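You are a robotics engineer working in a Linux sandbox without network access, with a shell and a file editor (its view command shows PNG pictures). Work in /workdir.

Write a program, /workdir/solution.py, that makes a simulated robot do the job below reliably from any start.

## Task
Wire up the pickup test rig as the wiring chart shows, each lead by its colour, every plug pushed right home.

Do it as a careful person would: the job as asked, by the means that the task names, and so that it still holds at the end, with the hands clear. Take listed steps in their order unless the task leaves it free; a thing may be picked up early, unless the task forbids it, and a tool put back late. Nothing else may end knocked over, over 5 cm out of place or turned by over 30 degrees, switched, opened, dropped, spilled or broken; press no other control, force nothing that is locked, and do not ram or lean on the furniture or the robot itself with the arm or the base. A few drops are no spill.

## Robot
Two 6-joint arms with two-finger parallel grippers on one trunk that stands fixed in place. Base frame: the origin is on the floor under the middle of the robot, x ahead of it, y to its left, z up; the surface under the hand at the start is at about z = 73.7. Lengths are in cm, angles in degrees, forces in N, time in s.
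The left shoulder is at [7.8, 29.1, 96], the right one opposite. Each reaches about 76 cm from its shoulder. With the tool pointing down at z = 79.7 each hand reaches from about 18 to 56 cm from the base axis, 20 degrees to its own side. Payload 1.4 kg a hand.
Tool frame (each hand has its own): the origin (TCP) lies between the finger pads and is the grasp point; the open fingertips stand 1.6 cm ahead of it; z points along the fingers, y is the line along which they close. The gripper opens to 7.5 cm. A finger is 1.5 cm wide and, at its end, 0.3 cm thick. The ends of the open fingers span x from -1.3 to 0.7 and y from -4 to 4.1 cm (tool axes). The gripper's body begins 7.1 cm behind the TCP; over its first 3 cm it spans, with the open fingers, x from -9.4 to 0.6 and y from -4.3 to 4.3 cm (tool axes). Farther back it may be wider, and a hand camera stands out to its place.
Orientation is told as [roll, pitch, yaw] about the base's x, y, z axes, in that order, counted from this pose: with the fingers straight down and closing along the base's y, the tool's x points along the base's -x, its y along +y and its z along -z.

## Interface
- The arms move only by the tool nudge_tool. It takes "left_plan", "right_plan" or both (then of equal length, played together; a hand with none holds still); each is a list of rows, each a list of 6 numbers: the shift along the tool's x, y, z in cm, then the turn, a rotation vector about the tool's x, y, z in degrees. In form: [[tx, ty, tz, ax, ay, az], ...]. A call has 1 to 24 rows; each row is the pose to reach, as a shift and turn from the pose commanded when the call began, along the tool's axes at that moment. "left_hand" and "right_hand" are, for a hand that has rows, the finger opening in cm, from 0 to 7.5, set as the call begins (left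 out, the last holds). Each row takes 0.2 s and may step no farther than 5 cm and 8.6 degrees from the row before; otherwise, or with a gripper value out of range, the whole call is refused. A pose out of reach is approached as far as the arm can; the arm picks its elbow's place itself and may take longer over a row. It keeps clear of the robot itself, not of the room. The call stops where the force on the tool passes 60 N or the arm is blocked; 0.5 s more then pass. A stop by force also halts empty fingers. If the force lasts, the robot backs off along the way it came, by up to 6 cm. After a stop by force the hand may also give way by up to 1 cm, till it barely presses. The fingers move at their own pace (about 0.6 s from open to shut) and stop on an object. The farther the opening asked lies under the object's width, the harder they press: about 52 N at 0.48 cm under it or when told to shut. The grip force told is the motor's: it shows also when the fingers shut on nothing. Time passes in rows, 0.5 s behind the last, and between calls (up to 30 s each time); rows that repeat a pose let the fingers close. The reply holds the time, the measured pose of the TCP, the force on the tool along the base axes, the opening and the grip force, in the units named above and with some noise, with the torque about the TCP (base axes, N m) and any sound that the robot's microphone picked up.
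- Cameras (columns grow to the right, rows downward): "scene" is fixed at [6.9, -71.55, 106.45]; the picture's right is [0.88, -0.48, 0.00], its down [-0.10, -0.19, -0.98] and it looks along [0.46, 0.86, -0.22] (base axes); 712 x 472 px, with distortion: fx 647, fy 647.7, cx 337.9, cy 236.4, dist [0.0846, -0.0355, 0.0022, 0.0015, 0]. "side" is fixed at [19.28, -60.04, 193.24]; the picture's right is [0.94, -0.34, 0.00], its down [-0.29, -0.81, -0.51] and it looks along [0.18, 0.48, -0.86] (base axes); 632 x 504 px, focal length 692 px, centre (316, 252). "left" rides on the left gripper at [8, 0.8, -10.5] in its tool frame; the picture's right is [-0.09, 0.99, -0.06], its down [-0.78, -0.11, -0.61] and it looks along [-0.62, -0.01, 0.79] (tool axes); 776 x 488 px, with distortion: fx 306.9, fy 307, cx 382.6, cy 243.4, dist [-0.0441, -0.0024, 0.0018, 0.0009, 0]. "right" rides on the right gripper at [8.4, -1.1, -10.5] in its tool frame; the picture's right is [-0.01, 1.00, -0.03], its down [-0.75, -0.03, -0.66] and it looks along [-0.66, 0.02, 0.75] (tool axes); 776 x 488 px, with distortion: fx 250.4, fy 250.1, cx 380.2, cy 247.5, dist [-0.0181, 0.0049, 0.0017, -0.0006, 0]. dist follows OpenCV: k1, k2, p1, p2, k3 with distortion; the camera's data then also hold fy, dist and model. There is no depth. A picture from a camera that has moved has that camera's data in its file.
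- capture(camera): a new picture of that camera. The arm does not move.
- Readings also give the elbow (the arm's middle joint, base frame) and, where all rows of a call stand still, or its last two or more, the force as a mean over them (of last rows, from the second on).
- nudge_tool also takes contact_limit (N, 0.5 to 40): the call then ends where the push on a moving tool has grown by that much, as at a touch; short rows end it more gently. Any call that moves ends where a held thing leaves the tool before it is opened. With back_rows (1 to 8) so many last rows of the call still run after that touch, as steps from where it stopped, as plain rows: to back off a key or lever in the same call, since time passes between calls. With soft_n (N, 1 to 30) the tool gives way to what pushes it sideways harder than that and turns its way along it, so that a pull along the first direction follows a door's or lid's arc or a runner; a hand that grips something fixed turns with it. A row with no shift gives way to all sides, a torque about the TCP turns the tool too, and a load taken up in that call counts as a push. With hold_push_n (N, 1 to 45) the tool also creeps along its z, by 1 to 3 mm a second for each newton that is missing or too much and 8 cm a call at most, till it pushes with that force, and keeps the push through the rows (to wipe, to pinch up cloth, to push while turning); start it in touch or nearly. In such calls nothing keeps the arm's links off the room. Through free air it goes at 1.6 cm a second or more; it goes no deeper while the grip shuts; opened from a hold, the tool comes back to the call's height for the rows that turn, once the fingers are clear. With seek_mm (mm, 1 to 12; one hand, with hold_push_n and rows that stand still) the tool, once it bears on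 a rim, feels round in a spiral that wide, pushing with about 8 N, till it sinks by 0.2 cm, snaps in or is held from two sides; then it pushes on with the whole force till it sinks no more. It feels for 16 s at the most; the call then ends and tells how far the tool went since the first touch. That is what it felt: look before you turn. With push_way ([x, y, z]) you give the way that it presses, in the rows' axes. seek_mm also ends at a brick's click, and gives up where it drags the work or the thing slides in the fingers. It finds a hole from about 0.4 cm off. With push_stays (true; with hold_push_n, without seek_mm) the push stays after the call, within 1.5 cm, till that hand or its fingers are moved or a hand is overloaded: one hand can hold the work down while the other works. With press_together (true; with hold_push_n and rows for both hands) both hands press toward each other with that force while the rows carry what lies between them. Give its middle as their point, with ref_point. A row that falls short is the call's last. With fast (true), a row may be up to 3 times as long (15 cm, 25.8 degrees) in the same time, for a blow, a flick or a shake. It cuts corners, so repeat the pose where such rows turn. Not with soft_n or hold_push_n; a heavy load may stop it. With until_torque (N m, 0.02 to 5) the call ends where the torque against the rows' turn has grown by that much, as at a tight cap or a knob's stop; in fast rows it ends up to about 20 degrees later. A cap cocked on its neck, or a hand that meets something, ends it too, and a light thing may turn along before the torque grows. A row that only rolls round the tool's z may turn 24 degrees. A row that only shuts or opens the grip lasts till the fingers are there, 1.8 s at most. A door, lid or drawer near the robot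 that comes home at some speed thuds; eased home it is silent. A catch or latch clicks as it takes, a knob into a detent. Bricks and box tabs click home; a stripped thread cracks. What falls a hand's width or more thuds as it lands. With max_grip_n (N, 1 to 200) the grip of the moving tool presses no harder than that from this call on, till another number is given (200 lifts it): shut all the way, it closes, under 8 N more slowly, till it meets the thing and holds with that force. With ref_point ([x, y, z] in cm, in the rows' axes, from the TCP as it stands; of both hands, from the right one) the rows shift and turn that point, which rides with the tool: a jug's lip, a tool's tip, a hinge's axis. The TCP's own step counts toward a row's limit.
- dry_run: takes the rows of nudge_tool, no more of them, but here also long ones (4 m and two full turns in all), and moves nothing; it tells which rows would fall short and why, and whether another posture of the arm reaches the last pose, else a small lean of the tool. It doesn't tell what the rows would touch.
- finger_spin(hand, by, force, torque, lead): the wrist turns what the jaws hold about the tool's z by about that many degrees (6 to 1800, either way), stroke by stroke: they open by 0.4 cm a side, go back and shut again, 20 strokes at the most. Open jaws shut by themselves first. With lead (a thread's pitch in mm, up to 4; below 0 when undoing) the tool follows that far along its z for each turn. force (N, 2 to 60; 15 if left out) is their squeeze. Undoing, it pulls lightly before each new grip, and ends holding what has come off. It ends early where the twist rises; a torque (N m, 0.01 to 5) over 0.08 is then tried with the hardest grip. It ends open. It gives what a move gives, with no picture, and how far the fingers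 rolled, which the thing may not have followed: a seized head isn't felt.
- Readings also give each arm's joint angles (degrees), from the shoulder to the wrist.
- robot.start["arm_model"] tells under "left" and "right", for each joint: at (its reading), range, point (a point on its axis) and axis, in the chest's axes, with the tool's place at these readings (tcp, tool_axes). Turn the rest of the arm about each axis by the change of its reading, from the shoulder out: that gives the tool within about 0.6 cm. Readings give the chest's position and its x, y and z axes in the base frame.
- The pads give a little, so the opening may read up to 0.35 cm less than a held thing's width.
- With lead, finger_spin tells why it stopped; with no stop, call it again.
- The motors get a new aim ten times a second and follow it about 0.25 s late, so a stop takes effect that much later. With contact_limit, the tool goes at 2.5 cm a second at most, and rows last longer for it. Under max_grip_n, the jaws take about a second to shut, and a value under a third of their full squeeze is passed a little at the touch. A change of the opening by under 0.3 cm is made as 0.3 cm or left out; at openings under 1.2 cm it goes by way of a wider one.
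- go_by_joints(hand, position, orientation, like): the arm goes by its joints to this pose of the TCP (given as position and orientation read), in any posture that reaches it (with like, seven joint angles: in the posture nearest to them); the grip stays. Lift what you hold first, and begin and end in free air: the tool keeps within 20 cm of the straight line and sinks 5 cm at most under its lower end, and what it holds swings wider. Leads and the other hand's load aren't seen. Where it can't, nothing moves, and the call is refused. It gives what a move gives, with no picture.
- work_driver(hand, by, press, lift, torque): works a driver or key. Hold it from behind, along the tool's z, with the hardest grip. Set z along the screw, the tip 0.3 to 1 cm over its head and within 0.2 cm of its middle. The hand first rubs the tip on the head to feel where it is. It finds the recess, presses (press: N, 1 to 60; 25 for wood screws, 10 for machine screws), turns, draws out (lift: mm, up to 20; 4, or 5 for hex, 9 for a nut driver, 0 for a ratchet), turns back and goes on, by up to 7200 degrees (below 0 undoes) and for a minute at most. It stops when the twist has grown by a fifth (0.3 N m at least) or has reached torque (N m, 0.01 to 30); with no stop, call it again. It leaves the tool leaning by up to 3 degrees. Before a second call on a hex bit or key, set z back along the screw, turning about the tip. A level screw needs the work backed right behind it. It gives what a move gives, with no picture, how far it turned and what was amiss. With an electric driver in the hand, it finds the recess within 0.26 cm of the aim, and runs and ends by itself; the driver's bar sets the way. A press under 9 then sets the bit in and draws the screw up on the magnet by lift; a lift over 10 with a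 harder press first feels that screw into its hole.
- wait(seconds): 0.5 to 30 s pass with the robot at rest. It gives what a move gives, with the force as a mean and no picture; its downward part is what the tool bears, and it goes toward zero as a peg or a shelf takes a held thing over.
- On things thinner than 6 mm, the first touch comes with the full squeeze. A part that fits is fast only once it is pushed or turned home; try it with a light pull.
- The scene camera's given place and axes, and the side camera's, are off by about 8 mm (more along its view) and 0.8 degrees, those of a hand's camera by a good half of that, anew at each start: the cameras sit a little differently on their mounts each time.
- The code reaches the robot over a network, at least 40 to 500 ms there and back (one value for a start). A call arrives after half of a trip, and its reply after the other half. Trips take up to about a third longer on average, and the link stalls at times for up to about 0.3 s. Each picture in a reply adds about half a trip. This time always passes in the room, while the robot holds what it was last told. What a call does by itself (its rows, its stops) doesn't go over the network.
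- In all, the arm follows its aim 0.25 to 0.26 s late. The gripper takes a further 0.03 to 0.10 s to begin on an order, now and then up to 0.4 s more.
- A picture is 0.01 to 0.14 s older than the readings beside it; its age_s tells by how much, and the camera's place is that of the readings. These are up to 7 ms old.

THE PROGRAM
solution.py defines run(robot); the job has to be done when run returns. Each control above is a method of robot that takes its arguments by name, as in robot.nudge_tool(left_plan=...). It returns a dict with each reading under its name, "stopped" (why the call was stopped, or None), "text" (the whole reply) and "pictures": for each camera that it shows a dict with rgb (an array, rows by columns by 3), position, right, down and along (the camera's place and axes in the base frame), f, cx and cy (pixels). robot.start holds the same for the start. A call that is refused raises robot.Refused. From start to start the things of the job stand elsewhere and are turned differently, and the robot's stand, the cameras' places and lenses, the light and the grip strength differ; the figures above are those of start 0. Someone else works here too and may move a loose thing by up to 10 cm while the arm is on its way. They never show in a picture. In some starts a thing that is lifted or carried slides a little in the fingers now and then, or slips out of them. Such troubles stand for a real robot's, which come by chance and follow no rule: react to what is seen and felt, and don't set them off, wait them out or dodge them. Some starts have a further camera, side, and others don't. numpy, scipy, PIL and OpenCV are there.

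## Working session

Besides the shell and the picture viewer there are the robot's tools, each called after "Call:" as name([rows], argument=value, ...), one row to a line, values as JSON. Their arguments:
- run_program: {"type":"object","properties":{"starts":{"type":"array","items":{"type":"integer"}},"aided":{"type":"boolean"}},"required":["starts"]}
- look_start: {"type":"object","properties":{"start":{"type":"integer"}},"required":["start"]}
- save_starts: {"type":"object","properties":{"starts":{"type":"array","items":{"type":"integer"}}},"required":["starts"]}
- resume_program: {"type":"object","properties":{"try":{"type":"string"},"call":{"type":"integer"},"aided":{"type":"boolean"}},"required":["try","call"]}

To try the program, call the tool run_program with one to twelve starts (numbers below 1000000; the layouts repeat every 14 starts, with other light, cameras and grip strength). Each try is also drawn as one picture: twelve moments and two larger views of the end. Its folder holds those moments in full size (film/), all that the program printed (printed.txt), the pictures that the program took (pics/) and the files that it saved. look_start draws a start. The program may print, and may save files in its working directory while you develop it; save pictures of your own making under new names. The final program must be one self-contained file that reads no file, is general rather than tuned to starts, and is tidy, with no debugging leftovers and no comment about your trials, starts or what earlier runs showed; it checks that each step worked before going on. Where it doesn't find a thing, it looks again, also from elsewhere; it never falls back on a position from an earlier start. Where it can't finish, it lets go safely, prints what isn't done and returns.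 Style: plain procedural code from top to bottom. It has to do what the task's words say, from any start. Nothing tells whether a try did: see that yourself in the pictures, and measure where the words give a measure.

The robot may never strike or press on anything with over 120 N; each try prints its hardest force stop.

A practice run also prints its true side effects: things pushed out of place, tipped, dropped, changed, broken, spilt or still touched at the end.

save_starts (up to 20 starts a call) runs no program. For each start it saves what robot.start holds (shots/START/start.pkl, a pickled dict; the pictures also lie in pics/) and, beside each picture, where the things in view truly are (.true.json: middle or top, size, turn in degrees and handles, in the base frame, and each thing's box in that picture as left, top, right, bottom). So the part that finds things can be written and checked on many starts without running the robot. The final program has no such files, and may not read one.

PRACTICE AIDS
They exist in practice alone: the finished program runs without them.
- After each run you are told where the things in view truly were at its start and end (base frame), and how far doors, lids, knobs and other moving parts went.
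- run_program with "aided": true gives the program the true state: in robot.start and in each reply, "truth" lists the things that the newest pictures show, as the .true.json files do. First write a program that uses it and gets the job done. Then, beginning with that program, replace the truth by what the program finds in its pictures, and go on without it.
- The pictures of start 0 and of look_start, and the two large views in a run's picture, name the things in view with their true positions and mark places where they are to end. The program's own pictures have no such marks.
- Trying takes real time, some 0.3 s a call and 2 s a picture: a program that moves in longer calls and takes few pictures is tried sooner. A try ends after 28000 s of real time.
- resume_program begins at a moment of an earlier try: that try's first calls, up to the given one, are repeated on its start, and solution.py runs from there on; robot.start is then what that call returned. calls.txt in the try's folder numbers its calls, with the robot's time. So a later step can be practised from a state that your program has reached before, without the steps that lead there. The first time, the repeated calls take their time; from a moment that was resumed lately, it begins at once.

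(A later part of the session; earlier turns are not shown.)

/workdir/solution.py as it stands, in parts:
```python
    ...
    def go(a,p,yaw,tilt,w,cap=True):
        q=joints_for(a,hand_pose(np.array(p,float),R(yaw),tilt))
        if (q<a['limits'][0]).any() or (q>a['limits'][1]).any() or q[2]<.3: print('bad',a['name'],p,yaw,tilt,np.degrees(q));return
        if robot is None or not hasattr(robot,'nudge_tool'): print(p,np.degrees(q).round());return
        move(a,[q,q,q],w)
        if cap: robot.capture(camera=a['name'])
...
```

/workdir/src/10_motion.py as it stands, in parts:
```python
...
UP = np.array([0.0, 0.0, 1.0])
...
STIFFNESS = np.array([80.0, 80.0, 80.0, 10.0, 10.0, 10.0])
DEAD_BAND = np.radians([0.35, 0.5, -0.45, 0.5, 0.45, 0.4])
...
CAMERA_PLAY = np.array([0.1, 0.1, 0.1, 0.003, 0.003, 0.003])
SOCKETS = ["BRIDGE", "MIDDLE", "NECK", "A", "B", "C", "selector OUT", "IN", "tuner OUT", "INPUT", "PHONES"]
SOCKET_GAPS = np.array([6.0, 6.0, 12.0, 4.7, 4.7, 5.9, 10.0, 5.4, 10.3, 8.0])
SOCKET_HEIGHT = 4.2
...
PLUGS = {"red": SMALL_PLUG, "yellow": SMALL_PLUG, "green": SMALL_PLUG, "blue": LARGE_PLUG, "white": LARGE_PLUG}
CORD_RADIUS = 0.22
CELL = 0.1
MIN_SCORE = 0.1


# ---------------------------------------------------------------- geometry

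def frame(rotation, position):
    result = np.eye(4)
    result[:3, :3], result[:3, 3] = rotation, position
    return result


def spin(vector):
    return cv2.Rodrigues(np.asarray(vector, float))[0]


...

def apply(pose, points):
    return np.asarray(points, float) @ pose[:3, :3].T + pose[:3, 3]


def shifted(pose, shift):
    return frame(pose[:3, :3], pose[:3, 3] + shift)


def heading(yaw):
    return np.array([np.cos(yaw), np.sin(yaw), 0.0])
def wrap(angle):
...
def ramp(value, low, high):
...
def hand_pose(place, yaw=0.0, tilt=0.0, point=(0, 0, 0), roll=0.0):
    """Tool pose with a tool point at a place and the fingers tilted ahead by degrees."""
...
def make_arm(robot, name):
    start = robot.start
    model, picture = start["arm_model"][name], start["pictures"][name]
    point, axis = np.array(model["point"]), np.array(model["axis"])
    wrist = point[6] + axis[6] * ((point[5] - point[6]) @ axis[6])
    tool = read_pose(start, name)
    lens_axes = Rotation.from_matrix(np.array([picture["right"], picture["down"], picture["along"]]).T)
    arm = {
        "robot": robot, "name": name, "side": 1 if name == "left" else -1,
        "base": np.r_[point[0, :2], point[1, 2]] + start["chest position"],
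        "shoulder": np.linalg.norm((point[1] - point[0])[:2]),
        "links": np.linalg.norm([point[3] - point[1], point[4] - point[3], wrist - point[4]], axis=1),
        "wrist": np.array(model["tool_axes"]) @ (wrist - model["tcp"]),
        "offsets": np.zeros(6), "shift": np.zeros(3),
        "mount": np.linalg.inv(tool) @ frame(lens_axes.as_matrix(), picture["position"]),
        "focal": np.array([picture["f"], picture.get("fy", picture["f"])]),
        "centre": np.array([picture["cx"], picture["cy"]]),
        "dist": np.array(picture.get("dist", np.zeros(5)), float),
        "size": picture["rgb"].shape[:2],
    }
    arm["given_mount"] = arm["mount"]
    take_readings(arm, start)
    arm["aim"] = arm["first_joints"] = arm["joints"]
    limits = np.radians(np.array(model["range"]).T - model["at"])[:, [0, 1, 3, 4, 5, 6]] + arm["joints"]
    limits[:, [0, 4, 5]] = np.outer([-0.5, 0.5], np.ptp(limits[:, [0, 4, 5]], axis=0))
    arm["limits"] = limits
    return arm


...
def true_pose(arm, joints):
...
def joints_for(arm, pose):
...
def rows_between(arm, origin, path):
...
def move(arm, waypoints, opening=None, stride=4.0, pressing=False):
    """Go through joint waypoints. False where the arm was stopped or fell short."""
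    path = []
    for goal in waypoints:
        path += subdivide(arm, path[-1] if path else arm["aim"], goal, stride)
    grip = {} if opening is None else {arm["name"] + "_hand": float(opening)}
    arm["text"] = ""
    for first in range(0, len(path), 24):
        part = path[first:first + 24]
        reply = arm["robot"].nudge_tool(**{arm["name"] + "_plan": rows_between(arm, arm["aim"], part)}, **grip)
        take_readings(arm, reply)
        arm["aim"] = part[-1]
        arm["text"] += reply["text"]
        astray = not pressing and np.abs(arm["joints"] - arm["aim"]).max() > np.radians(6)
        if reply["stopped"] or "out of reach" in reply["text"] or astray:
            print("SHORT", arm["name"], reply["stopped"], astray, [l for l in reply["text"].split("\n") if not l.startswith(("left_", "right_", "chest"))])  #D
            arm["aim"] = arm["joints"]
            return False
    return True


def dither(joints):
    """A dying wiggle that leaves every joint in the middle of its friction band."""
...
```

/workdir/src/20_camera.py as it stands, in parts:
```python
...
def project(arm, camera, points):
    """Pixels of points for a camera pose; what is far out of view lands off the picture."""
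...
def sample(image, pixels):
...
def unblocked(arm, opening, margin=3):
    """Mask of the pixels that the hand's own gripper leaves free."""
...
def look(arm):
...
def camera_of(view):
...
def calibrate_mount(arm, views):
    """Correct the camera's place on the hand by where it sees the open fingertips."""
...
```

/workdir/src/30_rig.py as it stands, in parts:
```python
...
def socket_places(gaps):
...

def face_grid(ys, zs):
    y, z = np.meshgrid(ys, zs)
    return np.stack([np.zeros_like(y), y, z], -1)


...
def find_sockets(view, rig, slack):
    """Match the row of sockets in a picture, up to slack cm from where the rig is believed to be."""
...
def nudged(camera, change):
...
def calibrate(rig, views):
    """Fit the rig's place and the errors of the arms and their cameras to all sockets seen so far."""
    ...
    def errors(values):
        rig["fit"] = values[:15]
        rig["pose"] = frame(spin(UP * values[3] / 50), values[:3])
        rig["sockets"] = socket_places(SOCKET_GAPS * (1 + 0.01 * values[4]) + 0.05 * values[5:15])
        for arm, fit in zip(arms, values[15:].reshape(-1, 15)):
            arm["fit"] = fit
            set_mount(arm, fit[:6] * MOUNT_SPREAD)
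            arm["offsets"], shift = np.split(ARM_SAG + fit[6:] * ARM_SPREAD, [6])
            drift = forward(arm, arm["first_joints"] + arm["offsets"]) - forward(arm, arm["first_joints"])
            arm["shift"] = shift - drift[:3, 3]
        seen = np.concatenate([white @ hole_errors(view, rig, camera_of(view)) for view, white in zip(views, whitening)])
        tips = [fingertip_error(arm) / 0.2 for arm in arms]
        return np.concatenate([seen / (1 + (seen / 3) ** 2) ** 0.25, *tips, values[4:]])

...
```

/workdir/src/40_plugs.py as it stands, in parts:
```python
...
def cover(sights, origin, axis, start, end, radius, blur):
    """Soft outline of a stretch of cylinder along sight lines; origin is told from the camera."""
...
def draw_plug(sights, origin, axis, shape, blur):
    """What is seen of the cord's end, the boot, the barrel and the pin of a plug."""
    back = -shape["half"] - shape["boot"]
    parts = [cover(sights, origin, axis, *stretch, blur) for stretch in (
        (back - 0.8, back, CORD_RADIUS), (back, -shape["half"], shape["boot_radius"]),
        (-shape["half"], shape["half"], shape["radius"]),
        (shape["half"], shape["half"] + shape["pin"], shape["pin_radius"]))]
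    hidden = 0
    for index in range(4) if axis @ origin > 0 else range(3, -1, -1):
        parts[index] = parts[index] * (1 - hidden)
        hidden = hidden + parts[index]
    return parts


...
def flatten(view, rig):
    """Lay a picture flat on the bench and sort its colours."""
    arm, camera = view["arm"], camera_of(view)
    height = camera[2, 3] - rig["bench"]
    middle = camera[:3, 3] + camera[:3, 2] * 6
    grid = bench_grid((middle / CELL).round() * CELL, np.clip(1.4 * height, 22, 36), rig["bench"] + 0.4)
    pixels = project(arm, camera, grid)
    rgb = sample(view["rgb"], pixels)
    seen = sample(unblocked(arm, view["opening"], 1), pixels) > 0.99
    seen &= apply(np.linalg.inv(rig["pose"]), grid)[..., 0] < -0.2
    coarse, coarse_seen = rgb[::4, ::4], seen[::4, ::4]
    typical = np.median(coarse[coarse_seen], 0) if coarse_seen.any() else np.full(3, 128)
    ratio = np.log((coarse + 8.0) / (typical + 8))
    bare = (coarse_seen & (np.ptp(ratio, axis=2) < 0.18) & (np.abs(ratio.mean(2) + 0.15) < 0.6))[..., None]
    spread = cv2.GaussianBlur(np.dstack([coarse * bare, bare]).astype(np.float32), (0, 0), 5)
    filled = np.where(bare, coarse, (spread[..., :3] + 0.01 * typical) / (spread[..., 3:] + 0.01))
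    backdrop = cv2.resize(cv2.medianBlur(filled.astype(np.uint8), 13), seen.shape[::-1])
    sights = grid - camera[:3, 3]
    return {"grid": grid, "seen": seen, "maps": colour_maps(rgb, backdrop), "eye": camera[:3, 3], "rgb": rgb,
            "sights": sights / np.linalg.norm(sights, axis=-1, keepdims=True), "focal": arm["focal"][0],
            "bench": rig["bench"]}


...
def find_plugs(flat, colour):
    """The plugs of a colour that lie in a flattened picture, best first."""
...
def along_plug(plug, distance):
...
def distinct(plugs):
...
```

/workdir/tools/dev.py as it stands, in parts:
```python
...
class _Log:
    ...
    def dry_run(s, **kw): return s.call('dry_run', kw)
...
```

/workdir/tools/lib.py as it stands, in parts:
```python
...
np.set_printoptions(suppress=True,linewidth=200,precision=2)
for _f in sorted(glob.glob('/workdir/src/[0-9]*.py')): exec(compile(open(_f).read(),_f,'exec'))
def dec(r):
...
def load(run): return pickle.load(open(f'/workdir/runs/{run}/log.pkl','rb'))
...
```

View /workdir/view/b.png

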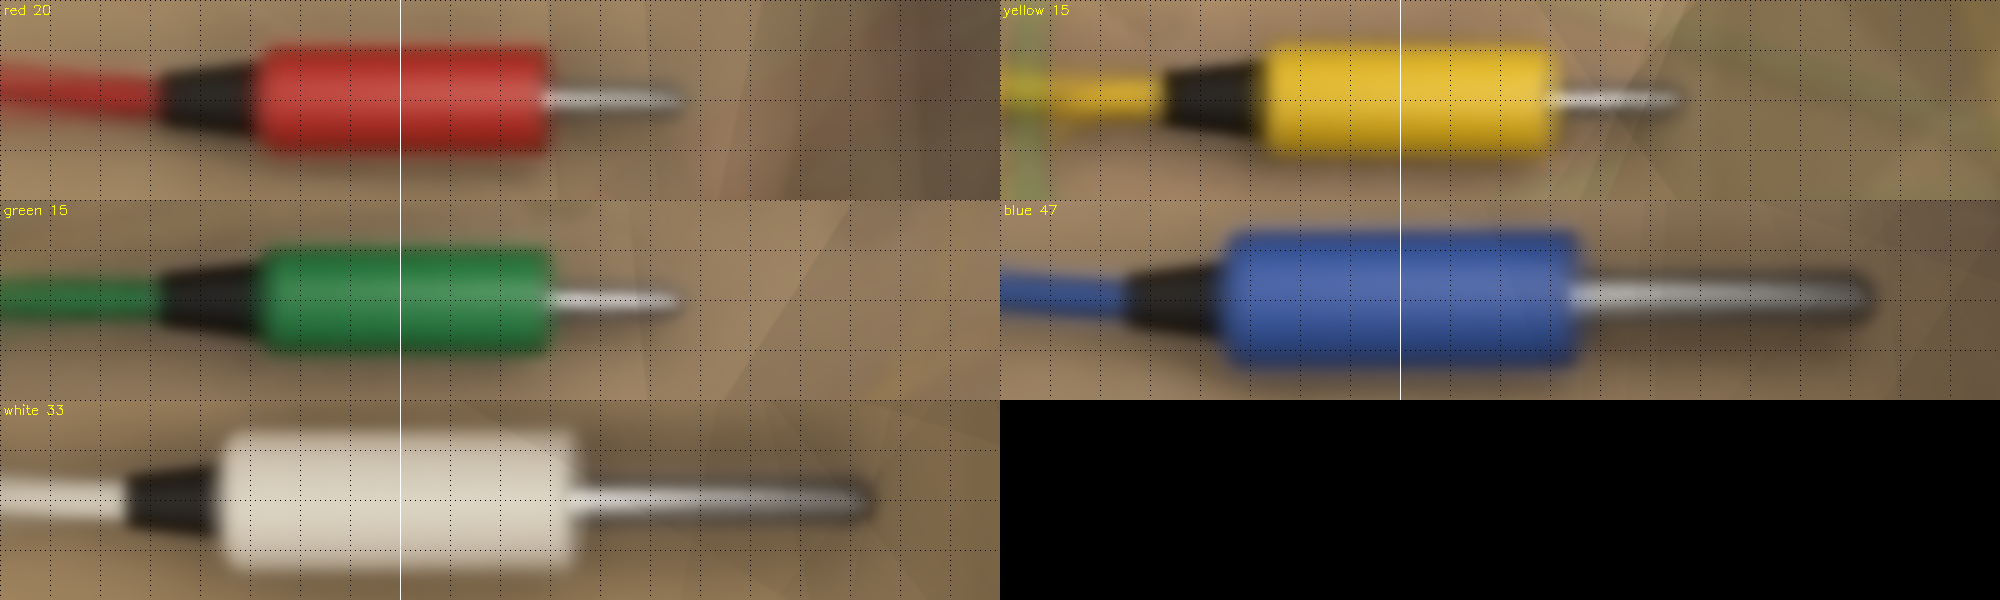

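```bash
cd /workdir && python3 - <<'EOF'
import re
p='/workdir/src/10_motion.py';s=open(p).read()
s=re.sub(r'SMALL_PLUG = .*\nLARGE_PLUG = .*\n','''SMALL_PLUG = {"radius": 0.55, "half": 1.4, "pin": 1.4, "pin_radius": 0.175, "hold": -0.55}
LARGE_PLUG = {"radius": 0.7, "half": 1.7, "pin": 3.0, "pin_radius": 0.315, "hold": -0.9}
BOOT_LENGTH, BOOT_RADIUS = 1.0, 0.33
''',s)
s=s.replace('MIN_SCORE = 0.1','''MIN_SCORE = 0.1
PLUG_TILT = 35
HOVER, CARRY = 4.5, 7.5
BENCH_GUESS = 74.0
MAP_CORNER, MAP_SIZE = np.array([-20.0, -110.0]), (1200, 2200)
WIRING = [("red", "NECK", "A"), ("yellow", "MIDDLE", "B"), ("green", "BRIDGE", "C"),
          ("blue", "selector OUT", "IN"), ("white", "tuner OUT", "INPUT")]''')
s=s.replace('''def apply(pose''','''def unit(vector):
    return vector / np.linalg.norm(vector, axis=-1, keepdims=True)


def apply(pose''')
s=s.replace('"offsets": np.zeros(6), "shift": np.zeros(3),','"offsets": np.zeros(6), "shift": np.zeros(3), "load": [], "parked": False,')
s=s.replace('''    arm["text"] = ""
''','''    arm["text"], arm["parked"] = "", False
''')
s=s.replace('''        astray = not''','''        if "heard" in reply["text"]: print("  HEARD", [l for l in reply["text"].split("\\n") if "heard" in l])  #D
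        astray = not''')
open(p,'w').write(s)
p='/workdir/src/40_plugs.py';s=open(p).read()
s=s.replace('shape["boot_radius"]','BOOT_RADIUS').replace('shape["boot"]','BOOT_LENGTH')
s=s.replace('''    coarse, coarse_seen =''','''    sights = unit(grid - camera[:3, 3])
    for socket in rig["plugged"]:
        origin = socket_place(rig, socket) - camera[:3, 3]
        seen &= cover(sights, origin, rig["pose"][:3, 0], -4.6, 0, 1.1, 0.1) == 0
    coarse, coarse_seen =''').replace('''    sights = grid - camera[:3, 3]
''','').replace('sights / np.linalg.norm(sights, axis=-1, keepdims=True)','sights').replace('"bench": rig["bench"]}','"bench": rig["bench"], "typical": typical}')
open(p,'w').write(s)
p='/workdir/src/30_rig.py';s=open(p).read()
s=s.replace('''def face_grid''','''def socket_place(rig, socket, shift=(0, 0, 0)):
    return apply(rig["pose"], rig["sockets"][SOCKETS.index(socket)] + shift)


def face_grid''')
s=s.replace('''        rig["pose"] = frame(spin(UP * values[3] / 50), values[:3])
''','''        rig["yaw"], rig["bench"] = values[3] / 50, values[2] - SOCKET_HEIGHT
        rig["pose"] = frame(spin(UP * rig["yaw"]), values[:3])
''')
s+='''
def refine_camera(arm, camera, places, pixels):
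    """The camera pose near a given one that shows known places at these pixels, and who agrees."""
    def errors(change):
        misses = (project(arm, nudged(camera, 3 * CAMERA_PLAY * change), places) - pixels).ravel() / 0.3
        return np.r_[misses / (1 + (misses / 2) ** 2) ** 0.35, change]

    camera = nudged(camera, 3 * CAMERA_PLAY * least_squares(errors, np.zeros(6), ftol=1e-5).x)
    return camera, np.linalg.norm(project(arm, camera, places) - pixels, axis=1) < 1.2


def face_picture(view, camera, grid):
    pixels = project(view["arm"], camera, grid)
    grey = cv2.GaussianBlur(sample(view["rgb"].mean(2, dtype=np.float32), pixels), (0, 0), 1)
    return grey, sample(unblocked(view["arm"], view["opening"], 1), pixels) > 0.99


def learn_face(rig, socket, view):
    """Keep the lettering round a socket, to find the socket by when a plug hides it."""
    camera = np.linalg.inv(rig["pose"]) @ camera_of(view)
    camera, _ = refine_camera(view["arm"], camera, rig["sockets"][list(view["holes"])], list(view["holes"].values()))
    grid = face_grid(np.arange(-15, 15, FACE_CELL), np.arange(-6, 5, FACE_CELL)) + rig["sockets"][SOCKETS.index(socket)]
    grey, seen = face_picture(view, camera, grid)
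    on_box = (np.abs(grid[..., 1, None] - rig["sockets"][:, 1]).min(-1) < 2.4) & (np.abs(grid[..., 2] + 0.45) < 3.3)
    on_box[:, :30] = on_box[:, -30:] = False
    usable = cv2.erode((seen & on_box).astype(np.uint8), np.ones((2 * PATCH + 1,) * 2))
    corners = cv2.goodFeaturesToTrack(np.log(grey + 20), 120, 0.04, PATCH, mask=usable, blockSize=PATCH)
    rig["faces"][socket] = {"grid": grid, "grey": grey, "corners": corners[:, 0].astype(int)}


def locate_camera(rig, socket, view):
    """The camera's pose in the rig's frame, from the lettering round a socket; None where it doesn't match."""
    face, arm = rig["faces"][socket], view["arm"]
    camera = np.linalg.inv(rig["pose"]) @ camera_of(view)
    for reach in (28, 8):
        grey, _ = face_picture(view, camera, face["grid"])
        places, shifts = [], []
        for column, row in face["corners"]:
            patch = face["grey"][row - PATCH:row + PATCH + 1, column - PATCH:column + PATCH + 1]
            wide = PATCH + reach
            scores = cv2.matchTemplate(grey[row - wide:row + wide + 1, column - wide:column + wide + 1], patch,
                                       cv2.TM_CCOEFF_NORMED)
            v, u = np.unravel_index(scores.argmax(), scores.shape)
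            if scores[v, u] > 0.8 and 0 < min(u, v) and max(u, v) < 2 * reach:
                fine = [(a - c) / (2 * (a - 2 * b + c) - 1e-9) for a, b, c in (scores[v, u - 1:u + 2], scores[v - 1:v + 2, u])]
                places.append(face["grid"][row, column])
                shifts.append(np.array([0, u + fine[0] - reach, v + fine[1] - reach]) * FACE_CELL)
        if len(places) < 8:
            return None
        alike = np.linalg.norm(shifts - np.median(shifts, 0), axis=1) < 0.5
        places, shifts = np.array(places)[alike], np.array(shifts)[alike]
        camera, agree = refine_camera(arm, camera, places, project(arm, camera, places + shifts))
    view["agree"] = (int(agree.sum()), len(face["corners"]))  #D
    return camera if agree.sum() >= 8 else None

'''
open(p,'w').write(s)
EOF
sed -i 's/^CELL = 0.1/CELL, FACE_CELL, PATCH = 0.1, 0.05, 11/' src/10_motion.py
cat > src/50_travel.py <<'EOF'

# ---------------------------------------------------------------- getting about

def box_distance(points, low, high):
    beyond = np.maximum(np.asarray(low) - points, points - np.asarray(high))
    return np.linalg.norm(np.maximum(beyond, 0), axis=-1) + np.minimum(beyond.max(-1), 0)


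def clearance(rig, arm, joints, opening):
    """Least gap between the hand with its load and the boxes, the fitted plugs, the chart or the trunk."""
    outline = np.array([[0.5, 0.3, 1.6], [-0.5, 0.3, 1.6]]), np.array([[0.6, 2.9, -5], [-8, 2.6, -6.5]])
    finger = np.linspace(*outline, 6).reshape(-1, 3) + [0, opening / 2, 0]
    half = np.vstack([finger, [[-9.4, 4.5, -7.1], [0.6, 4.5, -7.1]]])
    balls = np.vstack([arm["mount"][:3, 3], arm["wrist"], half, half * [1, -1, 1], *arm["load"]])
    radii = np.r_[2.8, 5.0, np.zeros(len(balls) - 2)]
    balls = apply(true_pose(arm, joints), balls)
    local = apply(np.linalg.inv(rig["pose"]), balls)
    y = dict(zip(SOCKETS, rig["sockets"][:, 1]))
    boxes = [([0, y["PHONES"] - 5, -9], [30, y["BRIDGE"] + 4, 3]), ([1, y["NECK"] - 3, -9], [30, y["BRIDGE"] + 3, 4.6]),
             ([0, y["PHONES"] - 5, -9], [30, y["INPUT"] + 4, 7]), ([17, -45, -9], [60, 35, 40])]
    boxes += [([-5.5, y[socket] - 0.7, -2], [0, y[socket] + 0.7, 0.7]) for socket in rig["plugged"]]
    gaps = [box_distance(local, *box) for box in boxes]
    gaps.append(box_distance(balls, [-30, -42, 83], [13, 42, 89]))
    gaps.append(box_distance(np.abs(balls), [0, 25, 83], [11.5, 35, 101]))
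    return (np.min(gaps, 0) - radii).min()


def in_range(arm, joints, spare=3):
    low, high = arm["limits"]
    return joints[2] > np.radians(22 + spare) and np.minimum(joints - low, high - joints).min() > np.radians(spare)


def reachable(rig, arm, pose, opening, spare=3, gap=0.4):
    joints = joints_for(arm, pose)
    return in_range(arm, joints, spare) and clearance(rig, arm, joints, opening) > gap


def robot_agrees(arm, waypoints):
    stops = [arm["aim"], *waypoints]
    path = [joints for a, b in zip(stops, stops[1:]) for joints in np.linspace(a, b, 1 + 24 // len(waypoints))[1:]]
    try:
        reply = arm["robot"].dry_run(**{arm["name"] + "_plan": rows_between(arm, arm["aim"], path)})
    except arm["robot"].Refused:
        return False
    if "fall short" in reply["text"]: print("  DRY", reply["text"][:300])  #D
    return "fall short" not in reply["text"]


def raised(rig, arm, joints, height):
    pose = true_pose(arm, joints)
    return joints_for(arm, shifted(pose, UP * max(rig["bench"] + height - apply(pose, TOE)[2], 0)))


def routes(rig, arm, goal, opening):
    """Lists of waypoints to a goal that keep the hand clear, the most direct first."""
    middle = (arm["aim"] + goal) / 2
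    over = arm["base"] * [1, 1, 0] + heading(middle[0]) * 27 + UP * (rig["bench"] + CARRY + 3)
    detour = joints_for(arm, hand_pose(over, middle[0] - middle[5], 0, TOE))
    least = min(0.8, *(clearance(rig, arm, joints, opening) for joints in (arm["aim"], goal))) - 0.1
    for height, via in ((CARRY, []), (CARRY + 4, []), (CARRY, [detour]), (CARRY + 9, []), (0, []), (0, [detour])):
        stops = [arm["aim"], raised(rig, arm, arm["aim"], height), *via, raised(rig, arm, goal, height), goal]
        level = [raised(rig, arm, joints, height) for a, b in zip(stops[1:-2], stops[2:-1]) for joints in np.linspace(a, b, 4)[:-1]]
        stops = [stops[0], *level, *stops[-2:]]
        path = [joints for a, b in zip(stops, stops[1:]) for joints in np.linspace(a, b, 5)[1:]]
        if all(in_range(arm, joints, 0) for joints in stops[1:]) and all(
                clearance(rig, arm, joints, opening) > least for joints in path):
            yield stops[1:]


def park(rig, arm):
    if not arm["parked"]:
        rest = hand_pose(np.array([24, 46 * arm["side"], rig["bench"] + 24]), 0.5 * arm["side"])
        arm["parked"] = go_to(rig, arm, rest)
    return arm["parked"]


def go_to(rig, arm, pose, opening=None, beyond=()):
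    """Take the hand to a pose by a clear way, provided that it could go on to the poses beyond."""
    goal = joints_for(arm, pose)
    if not in_range(arm, goal, 0):
        return False
    for route in routes(rig, arm, goal, max(opening or 0, arm["opening"])):
        if robot_agrees(arm, route + [joints_for(arm, later) for later in beyond]):
            return move(arm, route + [goal], opening)
    print("  NO ROUTE", arm["name"], pose[:3, 3])  #D
    return False


def travel(rig, arm, pose, opening=None, beyond=()):
    park(rig, arm["other"])
    return go_to(rig, arm, pose, opening, beyond)


def line(arm, pose, shift, count):
    return [joints_for(arm, shifted(pose, np.asarray(shift) * part)) for part in np.linspace(0, 1, count + 1)[1:]]


def rise(arm, height, opening=None):
    return move(arm, line(arm, true_pose(arm, arm["aim"]), UP * height, 4), opening)


# ---------------------------------------------------------------- looking round

def note_bench(rig, flat):
    """Enter in the bench map what a flattened picture shows from fairly straight above."""
    row, column = ((flat["grid"][0, 0, :2] - MAP_CORNER) / CELL).round().astype(int)
    window = rig["clutter"][row:row + len(flat["seen"]), column:column + len(flat["seen"])]
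    fresh = flat["seen"] & (flat["sights"][..., 2] < -0.6)
    if window.shape == fresh.shape:
        window[fresh] = (sum(flat["maps"].values()) > 0.5)[fresh]


def view_of(rig, arm, spot, distance=14, turn=0.0):
    """Picture of a spot on the bench from as straight above as the arm allows."""
    place = np.r_[spot[:2], rig["bench"]]
    outward = np.arctan2(*(place - arm["base"])[1::-1])
    for tilt in (-15, -25, -5, 5, 15, 25):
        pose = hand_pose(place, outward / 2 + turn, tilt, (-1.5, 0, distance))
        if reachable(rig, arm, pose, 7.5, gap=1.0) and travel(rig, arm, pose, 7.5):
            return look(arm)
    return None


def nearest_arm(rig, place):
    return min(rig["arms"], key=lambda arm: np.linalg.norm(place[:2] - arm["base"][:2]))


def scan(rig, view, colours):
    """Bring the bench map and the list of loose plugs up to date from a picture."""
    flat = flatten(view, rig)
    note_bench(rig, flat)
    view["arm"]["bench_colour"] = flat["typical"]
    plugs = [dict(plug, flat=flat) for colour in colours for plug in find_plugs(flat, colour)]
    for plug in plugs: DEBUG("seen", plug)  #D
    return plugs


def find_rig(rig, arm, views):
    """Look for the row of sockets from well back, and from elsewhere where it isn't seen."""
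    for y, height, tilt in ((14, 16, 38), (6, 19, 36), (24, 17, 40), (10, 15, 30)):
        pose = hand_pose(np.array([32, y * arm["side"], rig["bench"] + height]), 0, tilt)
        if travel(rig, arm, pose, 7.5):
            view = look(arm)
            if find_sockets(view, rig, 10 if views else 35) >= 6:
                calibrate(rig, views + [view])
                print("rig look", arm["name"], len(view["holes"]), view["misfit"], rig["fit"][:4])  #D
                if view["misfit"] < 2:
                    views.append(view)
                    return True
    return False


def socket_view(rig, arm, pose, views):
    if not (reachable(rig, arm, pose, 1.2, gap=1.5) and travel(rig, arm, pose, 1.2)):
        return None
    view = look(arm)
    if not find_sockets(view, rig, 3):
        return None
    calibrate(rig, views + [view])
    print("  view", len(view["holes"]), round(view["misfit"], 2), end="")  #D
    if view["misfit"] > 2:
        calibrate(rig, views)
        return None
    views.append(view)
    return view


def survey(rig, arm, views):
    """See the bench and the rig with one hand's camera, and learn that arm's errors on the way."""
    side, overviews = arm["side"], []
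    for x, y in ((22, 12), (22, 38), (32, 30), (32, 12), (26, 24), (28, 44)):
        view = view_of(rig, arm, np.array([x, side * y]), 17)
        overviews += [view] if view else []
        if len(overviews) >= 4 and calibrate_mount(arm, overviews):
            break
    else:
        return False
    if not find_rig(rig, arm, views):
        return False
    middle = np.clip(apply(np.linalg.inv(rig["pose"]), arm["base"])[1] - 10 * side, -24, 20)
    for x, y, z, yaw, tilt in ((-13, 12, 8, -35, 28), (-10, 8, 3, -60, 35), (-18, 0, 2, 0, 35), (-7, 0, 3, 0, 5),
                               (-10, -8, 3, 60, 35), (-13, -12, 6, 30, 15)):
        place = apply(rig["pose"], [x, middle + y * side, z])
        socket_view(rig, arm, hand_pose(place, rig["yaw"] + np.radians(yaw * side), tilt), views)
    for socket in [socket for socket in SOCKETS if any(socket in row for row in WIRING)][::-side]:
        if socket not in rig["faces"] and (side < 0 or nearest_arm(rig, socket_place(rig, socket)) is arm):
            for shift in ((-5.5, 0, 0), (-7.5, 0, 1), (-9, 2, 2), (-9, -2, 2)):
                pose = hand_pose(socket_place(rig, socket, shift), rig["yaw"], PLUG_TILT, TOE)
                view = socket_view(rig, arm, pose, views)
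                if view:
                    learn_face(rig, socket, view)
                    rig["faces"][socket]["arm"] = arm
                    break
    rig["loose"] = distinct(rig["loose"] + [dict(plug, flat=None) for view in overviews for plug in scan(rig, view, PLUGS)])
    return True


def search(rig, colour, count, turn):
    """Look for the loose plugs of a colour, first where they were last seen, then all over the bench."""
    last = [plug["place"] for plug in rig["loose"] if plug["colour"] == colour][:count]
    hint = last[0] if last else socket_place(rig, "C", (-15, 0, 0))
    sweep = [apply(rig["pose"], [x, y, 0]) for x in (-9, -25) for y in range(-48, 50, 16)]
    spots = last + sorted(sweep, key=lambda spot: np.linalg.norm(spot - hint))
    found, doubts = [], []
    while spots and len(found) < count:
        spot = spots.pop(0)
        view = view_of(rig, nearest_arm(rig, spot), np.maximum(spot[:2], [19, -99]), turn=turn)
        for plug in scan(rig, view, [colour]) if view else []:
            if plug["score"] > 0.5 and np.linalg.norm((plug["place"] - plug["flat"]["eye"])[:2]) < 18:
                found = distinct(found + [plug])
            elif not any(np.linalg.norm(plug["place"] - other["place"]) < 1.5 for other in found):
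                if not any(np.linalg.norm(plug["place"] - other["place"]) < 3 for other in doubts):
                    spots.insert(0, plug["place"])
                doubts.append(plug)
        if found and len(spots) <= len(sweep):
            break
    found = (found or [plug for plug in distinct(doubts) if plug["score"] > 0.25])[:count]
    rig["loose"] = found + [plug for plug in rig["loose"] if plug["colour"] != colour]
    return found

EOF
cat > src/60_grasp.py <<'EOF'

# ---------------------------------------------------------------- taking hold of plugs

def grip_pose(rig, plug, grip, height=0.0):
    """Tool pose for a grip on a lying plug, the fingertips a height above the bench."""
    place = along_plug(plug, grip["along"]) + heading(plug["yaw"] + np.pi / 2) * grip["aside"]
    place[2] = rig["bench"] + height + grip["opening"] / 2 * abs(np.sin(np.radians(grip["roll"])))
    toe = TOE * [np.clip(grip["tilt"] / 15, -1, 1), 0, 1]
    return hand_pose(place, plug["yaw"] + np.pi * grip["reversed"], grip["tilt"], toe, grip["roll"])


def grip_possible(rig, arm, plug, grip, spare=3):
    return (reachable(rig, arm, grip_pose(rig, plug, grip), grip["opening"], spare, spare / 8)
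            and reachable(rig, arm, grip_pose(rig, plug, grip, HOVER), LOOK_OPENING, spare, spare / 8))


def fit_fingers(plug, grip, slides):
    """Choose where the fingers go down beside a plug, and tell how much else is in their way."""
    flat, shape = plug["flat"], PLUGS[plug["colour"]]
    aside, along = np.meshgrid(np.arange(-3, 3.01, CELL), np.arange(-4, 5.01, CELL))
    axis = heading(plug["yaw"])
    ground = plug["place"] + along[..., None] * axis + aside[..., None] * heading(plug["yaw"] + np.pi / 2)
    cells = ((ground - flat["grid"][0, 0]) / CELL)[..., 1::-1]
    sights, origin = unit(sample(flat["sights"], cells) + 1e-9), plug["place"] - flat["eye"]
    itself = cover(sights, origin, axis, -shape["half"] - 0.2, shape["half"] + 0.2, shape["radius"] + 0.2, 0.05)
    itself += cover(sights, origin, axis, -9, shape["half"] + shape["pin"] + 0.2, 0.5, 0.05)
    others = sample(sum(flat["maps"][colour] for colour in PLUGS) * flat["seen"], cells)
    others = ramp(others, 0.4, 0.8) * (itself == 0) * CELL ** 2
    across = others[(np.abs(aside) < shape["radius"] + 0.5) & (along > -shape["half"] - 0.5)
                    & (along < shape["half"] + shape["pin"])].sum()
    choices = []
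    for slide in slides:
        strip = others * (np.abs(along - grip["along"] - slide) < 1.0)
        sides = [min((strip[(side * aside > 0) & (side * aside < gap + 0.1)].sum()
                      + 0.3 * strip[np.abs(side * aside - gap - 0.3) < 0.2].sum()
                      + 0.1 * (shape["radius"] + 0.7 - gap), gap)
                     for gap in shape["radius"] + np.array([0.7, 0.55, 0.4, 0.3])) for side in (1, -1)]
        (left_cost, left), (right_cost, right) = sides
        choices.append(dict(grip, along=grip["along"] + slide, aside=(left - right) / 2, opening=left + right,
                            crowding=left_cost + right_cost + 0.05 * abs(slide), across=across))
    return min(choices, key=lambda choice: choice["crowding"])


def make_grip(colour, tilt, reverse=0, roll=0, final=False):
    shape = PLUGS[colour]
    return {"tilt": tilt, "reversed": reverse, "roll": roll, "final": final, "aside": 0.0,
            "along": shape["hold"] if final else 0.0, "opening": 2 * shape["radius"] + 1.4,
            "slides": [0.0] if final else [0.0, -0.4, 0.4, -0.8, 0.8, -1.2, 1.2]}


def touch_down(rig, arm, pose):
    """Lower the fingertips from just above a pose until the bench stops them."""
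    above = joints_for(arm, shifted(pose, UP * 2.2))
    if not move(arm, dither(above)):
        return False
    lag = above - arm["joints"]
    descent = joints_for(arm, pose) - above
    lead = lag + np.abs(DEAD_BAND) * np.clip(descent / np.radians(0.4), -1, 1)
    if not move(arm, [joints + lead for joints in line(arm, shifted(pose, UP * 2.2), -UP * 1.8, 5)]):
        return False
    for depth in np.arange(0.1, 2.2, 0.5):
        before = true_pose(arm, arm["joints"])[2, 3]
        if not move(arm, [joints_for(arm, shifted(pose, -UP * depth)) + lead], stride=0.3):
            return False
        print("    down %.1f" % depth, true_pose(arm, arm["joints"])[:3, 3] - pose[:3, 3], arm["force"])  #D
        if depth > 0.5 and before - true_pose(arm, arm["joints"])[2, 3] < 0.22:
            return True
    return False


def set_fingers(arm, opening):
    return move(arm, [arm["aim"]] * 3, opening)


def holding(arm, colour):
    return arm["opening"] > 2 * PLUGS[colour]["radius"] - 0.4


def pick(rig, arm, plug, grip):
    """Look at a plug again from close by, then shut the fingers on it. Gives the grip as made, or None."""
    colour = plug["colour"]
    for _ in range(3):
        if not travel(rig, arm, grip_pose(rig, plug, grip, HOVER), LOOK_OPENING, [grip_pose(rig, plug, grip)]):
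            return None
        seen = [other for other in scan(rig, look(arm), [colour])
                if other["score"] > 0.2 and abs(wrap(other["yaw"] - plug["yaw"])) < 0.6]
        expected = plug["place"]
        plug = min(seen, key=lambda other: np.linalg.norm(other["place"] - expected), default=None)
        if plug is None or np.linalg.norm(plug["place"] - expected) > 3 or not grip_possible(rig, arm, plug, grip, 0.5):
            print("  lost at hover")  #D
            return None
        if np.linalg.norm(plug["place"] - expected) < 1.2:
            break
    grip = fit_fingers(plug, grip, grip["slides"])
    DEBUG("grip", grip, plug, arm)  #D
    pose = grip_pose(rig, plug, grip)
    if move(arm, [arm["aim"]], grip["opening"]) and touch_down(rig, arm, pose) and set_fingers(arm, 0):
        print("  width", arm["opening"])  #D
        if holding(arm, colour):
            shape = PLUGS[colour]
            back = np.linalg.inv(true_pose(arm, arm["joints"]))
            arm["load"] = [apply(back, along_plug(plug, shape["half"] + shape["pin"]))]
            return dict(grip, aside=0.0, plug=plug)
    let_go(arm, grip["opening"])
    return None


def let_go(arm, opening):
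    arm["load"] = []
    set_fingers(arm, max(opening, arm["opening"] + 0.4))
    rise(arm, HOVER)


def lay_down(rig, arm, spot, grip):
    """Carry the held plug to a spot, set it on the bench and let go."""
    pose = grip_pose(rig, spot, dict(grip, opening=arm["opening"]))
    done = travel(rig, arm, shifted(pose, UP * HOVER)) and holding(arm, spot["colour"])
    if done:
        move(arm, line(arm, shifted(pose, UP * HOVER), -UP * (HOVER + 0.4), 6))
    elif holding(arm, spot["colour"]):
        here = true_pose(arm, arm["aim"])
        move(arm, line(arm, here, UP * (pose[2, 3] - here[2, 3]), 8))
    let_go(arm, arm["opening"] + 1.0)
    return done


# ---------------------------------------------------------------- planning

def clutter_map(rig, width):
    return cv2.blur(rig["clutter"], (round(width / CELL),) * 2)


def map_value(field, places):
    return sample(field, np.atleast_2d((places[..., :2] - MAP_CORNER) / CELL)[..., ::-1])


def can_plug_from(rig, arm, plug, bulky, spare=3):
    """Whether a lying plug can be taken in the tilted grip, in which the camera skims the bench."""
    grip = make_grip(plug["colour"], PLUG_TILT, final=True)
    camera = (grip_pose(rig, plug, grip) @ arm["mount"])[:3, 3]
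    return map_value(bulky, camera)[0] < 0.5 and grip_possible(rig, arm, plug, grip, spare)


def resting_spots(rig, plug, socket, anchor):
    """Places and headings at which to lay a plug on its way to a socket, the best first."""
    shape, goal = PLUGS[plug["colour"]], socket_place(rig, socket, (-14, 0, 0))
    x, y, yaw = (values.ravel() for values in np.meshgrid(
        np.arange(22, 50, 1.5), np.arange(-45, 52, 1.5), np.radians(np.arange(-150, 151, 15))))
    places = np.stack([x, y, np.full_like(x, goal[2])], -1)
    ways = np.stack([np.cos(yaw), np.sin(yaw), 0 * yaw], -1)
    body = places[:, None] + ways[:, None] * np.linspace(-shape["half"] - 2, shape["half"] + shape["pin"], 6)[:, None]
    cost = 150 * map_value(clutter_map(rig, 4), body).mean(1) + 40 * map_value(clutter_map(rig, 7), body).mean(1)
    cost += 0.3 * np.linalg.norm(places - goal, axis=1) + 1.5 * np.abs(yaw) + 1.5 * np.abs(wrap(yaw - plug["yaw"]))
    cost -= 0.6 * np.clip(((places - plug["place"]) * ways).sum(1), -8, 8)
    allowed = apply(np.linalg.inv(rig["pose"]), body)[..., 0].max(1) < -7
    allowed &= np.linalg.norm((places - plug["place"])[:, :2], axis=1) > 3
    if anchor:
        root = socket_place(rig, anchor, (-4, 0, 0))
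        span = np.linalg.norm(socket_place(rig, anchor) - socket_place(rig, socket))
        allowed &= np.linalg.norm(body[:, 0] - root, axis=1) < max(20, span + 5, np.linalg.norm(plug["place"] - root) - 8)
    order = [index for index in np.argsort(cost) if allowed[index]][:6000]
    return [{"colour": plug["colour"], "place": places[index], "yaw": yaw[index], "cost": cost[index], "score": 1}
            for index in order]


def plain_grips(rig, arm, plug):
    """For each way round, the most upright grip that an arm can make on a lying plug."""
    for reverse in (0, 1):
        grips = (make_grip(plug["colour"], tilt, reverse, roll) for roll in (0, 20, -20) for tilt in (0, 15, -15, 25, -28))
        yield from [grip for grip in grips if grip_possible(rig, arm, plug, grip)][:1]


def plan_shift(rig, plug, socket, anchor, bulky):
    """The cheapest way to lay a plug where the arm that serves the socket can take it better."""
    server, plans = rig["faces"][socket]["arm"], []
    spots = resting_spots(rig, plug, socket, anchor)
    for arm in rig["arms"]:
        for grip in plain_grips(rig, arm, plug):
            awkward = 0.15 * abs(grip["tilt"]) + 0.5 * abs(grip["roll"]) + 3 * (arm is not server)
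            stopgap = True
            for spot in spots:
                if not grip_possible(rig, arm, spot, grip, 5):
                    continue
                if can_plug_from(rig, server, spot, bulky, 14):
                    plans.append((spot["cost"] + awkward, arm, grip, spot))
                    break
                if stopgap and any(grip_possible(rig, server, spot, make_grip(plug["colour"], 0, way), 10) for way in (0, 1)):
                    plans.append((spot["cost"] + awkward + 30, arm, grip, spot))
                    stopgap = False
    return plans


def plan_step(rig, plugs, sockets, anchor, fussy):
    """All next steps for a lead, the best first: plug an end in, or lay it down better."""
    bulky = cv2.dilate((clutter_map(rig, 3) > 0.75).astype(np.float32), np.ones((round(9 / CELL),) * 2))
    steps = []
    for plug in plugs:
        grip = make_grip(plug["colour"], PLUG_TILT, final=True)
        room = fit_fingers(plug, grip, grip["slides"])
        print("  room %.2f %.2f" % (room["crowding"], room["across"]))  #D
        for socket in sockets:
            arm = rig["faces"][socket]["arm"]
            if can_plug_from(rig, arm, plug, bulky) and not (fussy and room["crowding"] + room["across"] > 0.2):
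                cost = np.linalg.norm(plug["place"] - socket_place(rig, socket)) + 50 * room["crowding"]
                steps.append({"cost": cost, "plug": plug, "arm": arm, "grip": grip, "socket": socket})
    for plug in [] if steps else plugs:
        socket = min(sockets, key=lambda socket: np.linalg.norm(plug["place"] - socket_place(rig, socket)))
        for cost, arm, grip, spot in plan_shift(rig, plug, socket, anchor, bulky):
            room = fit_fingers(plug, grip, grip["slides"])
            cost += 30 * (room["crowding"] + room["across"])
            steps.append({"cost": cost, "plug": plug, "arm": arm, "grip": grip, "spot": spot})
    return sorted(steps, key=lambda step: step["cost"])

EOF
cat > src/70_insert.py <<'EOF'

# ---------------------------------------------------------------- plugging in

def pin_frame(arm, grip):
    """Frame at the tip of a plug just gripped on the bench, x along the pin, told in the tool's frame."""
    plug, shape = grip["plug"], PLUGS[grip["plug"]["colour"]]
    pose = true_pose(arm, arm["joints"])
    up = unit(pose[2, :3] * [1, 0, 1])
    ahead = np.cross([0, 1, 0], up)
    reach = (apply(np.linalg.inv(pose), along_plug(plug, shape["half"] + shape["pin"])) - TOE) @ ahead
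    return frame(np.array([ahead, [0, 1, 0], up]).T, TOE + up * shape["radius"] + ahead * reach)


def pin_pose(rig, socket, pin, shift):
    """Tool pose that holds the pin square to the rig, its tip at a shift from the socket's mouth."""
    return frame(rig["pose"][:3, :3], socket_place(rig, socket, shift)) @ np.linalg.inv(pin)


def pin_seen(rig, arm, socket, pin):
    """Where the pin's tip is from the socket's mouth, by a new picture."""
    view = look(arm)
    camera = locate_camera(rig, socket, view)
    if camera is None:
        return None
    tip = (camera @ np.linalg.inv(arm["mount"]) @ pin)[:3, 3] - rig["sockets"][SOCKETS.index(socket)]
    DEBUG("tip", rig, socket, tip, view, pin)  #D
    return tip


def pin_felt(rig, arm, socket, pin):
    """Where the pin's tip is from the socket's mouth, by the joints."""
    return (np.linalg.inv(rig["pose"]) @ true_pose(arm, arm["joints"]) @ pin)[:3, 3] - rig["sockets"][SOCKETS.index(socket)]


def pushing(rig, arm, pose, force):
    """The aim at which the soft joints hold a pose while pushing squarely at the rig."""
    joints = joints_for(arm, pose)
    levers = np.array([true_pose(arm, joints + step)[:3, 3] - pose[:3, 3] for step in np.eye(6) * 1e-4]) / 1e-2
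    return joints + levers @ rig["pose"][:3, 0] * force / STIFFNESS


def line_up(rig, arm, socket, pin, aim, target):
    """Bring the pin to just before the socket, always by the same run-up, so that friction repeats itself."""
    for attempt in range(5):
        start = pin_pose(rig, socket, pin, aim + [-STANDOFF - RUN_UP, 0, 0])
        if not move(arm, dither(joints_for(arm, start)) + line(arm, start, rig["pose"][:3, 0] * RUN_UP, 10)):
            return None
        tip = pin_seen(rig, arm, socket, pin)
        if tip is None:
            return None
        miss = tip - target + [STANDOFF, 0, 0]
        if np.linalg.norm(miss[1:]) < 0.06 + 0.02 * attempt:
            break
        aim -= miss * (1 if attempt < 2 else 0.6)
    aim[0] -= miss[0]
    return tip


def press(rig, arm, socket, pin, aim, depths, forces, count):
    path = [pushing(rig, arm, pin_pose(rig, socket, pin, aim + [depth, 0, 0]), force)
            for depth, force in zip(np.linspace(*depths, count + 1)[1:], np.linspace(*forces, count + 1)[1:])]
    return move(arm, path, pressing=True)


def push_home(rig, arm, socket, colour, pin, aim, tip):
    """Feel whether the pin enters, and if so push harder until it snaps home."""
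    length = PLUGS[colour]["pin"]
    error = tip - pin_felt(rig, arm, socket, pin)
    depth, force, snapped = 0.5, 0.0, False
    fine = press(rig, arm, socket, pin, aim, (-STANDOFF, depth), (0, 0), 9)
    while fine and force < MAX_PUSH and not snapped:
        reached = (pin_felt(rig, arm, socket, pin) + error)[0] - FLEX * force
        DEBUG("push", rig, socket, force, reached, pin_felt(rig, arm, socket, pin) + error, arm)  #D
        if force >= 14 and reached < 0.4:
            break
        further = np.clip(reached + 0.6, depth, length)
        harder = force + (1.5 if further > depth + 0.25 else 3.5)
        fine = press(rig, arm, socket, pin, aim, (depth, further), (force, harder), 4)
        depth, force, snapped = further, harder, "snap" in arm["text"]
    if fine and snapped:
        fine = press(rig, arm, socket, pin, aim, (depth, length), (force, force + 3), 3)
        depth, force = length, force + 3
    if fine:
        press(rig, arm, socket, pin, aim, (depth, depth), (force, 0), 3 + int(force / 4))
    tip = pin_seen(rig, arm, socket, pin)
    return snapped


def plug_in(rig, arm, socket, grip):
    """Carry the plug just gripped to a socket and push it home. Lays it down again where that fails."""
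    colour = grip["plug"]["colour"]
    pin = pin_frame(arm, grip)
    DEBUG("held", rig, arm, look(arm), pin, colour)  #D
    aim = np.zeros(3)
    if travel(rig, arm, pin_pose(rig, socket, pin, (-STANDOFF - RUN_UP, 0, 0))) and holding(arm, colour):
        tip = pin_seen(rig, arm, socket, pin)
        if tip is not None:
            aim = pin_felt(rig, arm, socket, pin) - tip
        for y, z in SEARCH_PATTERN:
            tip = line_up(rig, arm, socket, pin, aim, np.array([0, y, z]))
            if tip is None or not holding(arm, colour):
                break
            if push_home(rig, arm, socket, colour, pin, aim, tip):
                arm["load"] = []
                set_fingers(arm, arm["opening"] + 1.3)
                look(arm)  #D
                move(arm, line(arm, true_pose(arm, arm["aim"]), UP * 5 - rig["pose"][:3, 0] * 2.5, 5))
                rig["plugged"][socket] = colour
                return True
        move(arm, line(arm, true_pose(arm, arm["aim"]), -rig["pose"][:3, 0] * 4, 5))
    spot = {"colour": colour, "place": socket_place(rig, socket, (-14, 0, 0)), "yaw": rig["yaw"], "score": 1}
    rig["loose"].insert(0, spot)
    lay_down(rig, arm, spot, grip)
    return False


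# ---------------------------------------------------------------- the job

def wire_lead(rig, colour, ends):
    shifts = 0
    for attempt in range(14):
        sockets = [socket for socket in ends if socket not in rig["plugged"]]
        if not sockets:
            return
        anchor = next((socket for socket in ends if socket in rig["plugged"]), None)
        DEBUG("step", rig, colour, attempt)  #D
        plugs = search(rig, colour, len(sockets), 0.0)
        steps = plan_step(rig, plugs, sockets, anchor, shifts < 4)
        if not steps:
            print("  no plan", len(plugs))  #D
            return
        step = steps[0]
        DEBUG("plan", step)  #D
        grip = pick(rig, step["arm"], step["plug"], step["grip"])
        if grip is None:
            continue
        rig["loose"] = [plug for plug in rig["loose"] if plug is not step["plug"]]
        if "spot" in step:
            rig["loose"].insert(0, step["spot"])
            lay_down(rig, step["arm"], step["spot"], grip)
            shifts += 1
        elif plug_in(rig, step["arm"], step["socket"], grip):
            print("PLUGGED", colour, step["socket"])  #D
            shifts = 0


def run(robot):
    left, right = make_arm(robot, "left"), make_arm(robot, "right")
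    left["other"], right["other"] = right, left
    guess = np.array([50, 0, BENCH_GUESS + SOCKET_HEIGHT])
    rig = {"arms": [left, right], "pose": frame(np.eye(3), guess), "yaw": 0.0, "bench": BENCH_GUESS,
           "sockets": socket_places(SOCKET_GAPS), "fit": np.r_[guess, np.zeros(12)],
           "faces": {}, "plugged": {}, "loose": [], "clutter": np.full(MAP_SIZE, 0.1, np.float32)}
    views = []
    if RESUME: rig = DEBUG("resume", robot)  #D
    if not RESUME and not all(survey(rig, arm, views) for arm in rig["arms"]):
        print("Nothing is wired: the rig's sockets were not found.")
        return
    for colour, *ends in WIRING:
        wire_lead(rig, colour, ends)
    for arm in rig["arms"]:
        park(rig, arm)
    DEBUG("end", rig)  #D
EOF
python3 - <<'EOF'
p='/workdir/src/10_motion.py';s=open(p).read()
s=s.replace('BENCH_GUESS =','''TOE = np.array([0.5, 0.0, 1.6])
LOOK_OPENING = 5.0
STANDOFF, RUN_UP = 0.6, 2.0
FLEX, MAX_PUSH = 0.031, 44
SEARCH_PATTERN = [(0, 0), (0, 0.2), (0, -0.2), (0.2, 0), (-0.2, 0), (0, 0.4), (0, -0.4)]
BENCH_GUESS =''')
open(p,'w').write(s)
EOF
cat >> tools/dev.py <<'EOF'
def _true(colour, near):
    T = [t for t in ROBOT.truth if t['name'] == colour + ' jack plug']
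    if not T: return ''
    t = min(T, key=lambda t: np.linalg.norm(np.array(t['centre']) - near)); return 'TRUE %s %.0f %.0f' % (t['centre'], t['yaw'] + 90, t['tilt'])
_cur = {}
def DEBUG(what, *a):
    n = len(ROBOT.log) - 1 + (RESUME[1] if RESUME else 0)
    if what == 'seen': print('  seen', a[0]['colour'], a[0]['place'], '%.0f s%.2f' % (np.degrees(a[0]['yaw']), a[0]['score']), '#%d' % n)
    if what == 'grip': print('  grip', {k: round(float(v), 2) for k, v in a[0].items() if np.isscalar(v)}, _true(a[1]['colour'], a[1]['place']))
    if what == 'plan':
        s = a[0]; print(' plan', s['arm']['name'], s['plug']['place'], 'tilt', s['grip']['tilt'], 'rev', s['grip']['reversed'], '->', s.get('socket') or (s['spot']['place'][:2], round(np.degrees(s['spot']['yaw']))), 'cost %.0f' % s['cost'], 'cpu %.0f' % _tm.process_time())
    if what == 'held': _cur['c'] = a[4]; print('  held #%d' % n, a[3][:3, 3], _true(a[4], true_pose(a[1], a[1]['joints'])[:3, 3])); ROBOT.log[-1][1]['note'] = ('held', a[4], a[3])
    if what == 'tip': print('   tip', a[2], a[3].get('agree'), '#%d' % n, _true(_cur['c'], socket_place(a[0], a[1], (-3, 0, 0)))); ROBOT.log[-1][1]['note'] = ('tip', _cur['c'], a[4], a[1], a[2])
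    if what == 'push': print('    push %.0f reached %.2f' % a[2:4], a[4], a[5]['force'], a[5]['opening'], _true(_cur['c'], socket_place(a[0], a[1], (-2, 0, 0))))
    if what in ('step', 'end'):
        print('\n== %s' % what, a[1:], '#%d' % n, 't', [r[2]['time_s'] for r in ROBOT.log if 'time_s' in r[2]][-1], 'cpu %.0f' % _tm.process_time())
        rig = dict(a[0], loose=[dict(p, flat=None) for p in a[0]['loose']])
        import gzip
        faces = rig['faces']; rig['faces'] = {k: f['arm']['name'] for k, f in faces.items()}
        if 'f' not in _cur: _cur['f'] = 1; _pk.dump({k: dict(f, arm=None) for k, f in faces.items()}, gzip.open('faces.pkz', 'wb', 1))
        _pk.dump(rig, gzip.open('state%04d.pkz' % n, 'wb', 1))
    if what == 'resume':
        import gzip
        rig = _pk.load(gzip.open('/workdir/runs/%s/state%04d.pkz' % RESUME)); faces = _pk.load(gzip.open('/workdir/runs/%s/faces.pkz' % RESUME[0]))
        for arm in rig['arms']: arm['robot'] = a[0]
        rig['faces'] = {k: dict(faces[k], arm=rig['arms'][nm == 'right']) for k, nm in rig['faces'].items()}
        return rig
EOF
cat > tools/build.py <<'EOF'
import sys,glob,re
s=''.join(open(f).read() for f in sorted(glob.glob('/workdir/src/[0-9]*.py')))
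if sys.argv[1:]==['final']:
    s=''.join(l for l in s.splitlines(True) if not l.rstrip().endswith('#D')).replace('not RESUME and ','')
else:
    s+=open('/workdir/tools/dev.py').read()+'RESUME = %r\n'%((sys.argv[1],int(sys.argv[2])) if len(sys.argv)>2 else None,)
    if len(sys.argv) in(2,4): s+=open(sys.argv[-1]).read()
open('/workdir/solution.py','w').write(s);compile(s,'solution.py','exec');print(len(s.splitlines()),'lines')
EOF
python3 tools/build.py; python3 -m pyflakes solution.py 2>&1 | head; grep -h -m3 "short" runs/002_start2/printed.txt | cut -c1-300
```

```text
1263 lines
python3.13: No module named pyflakes
grep: runs/002_start2/printed.txt: No such file or directory
```

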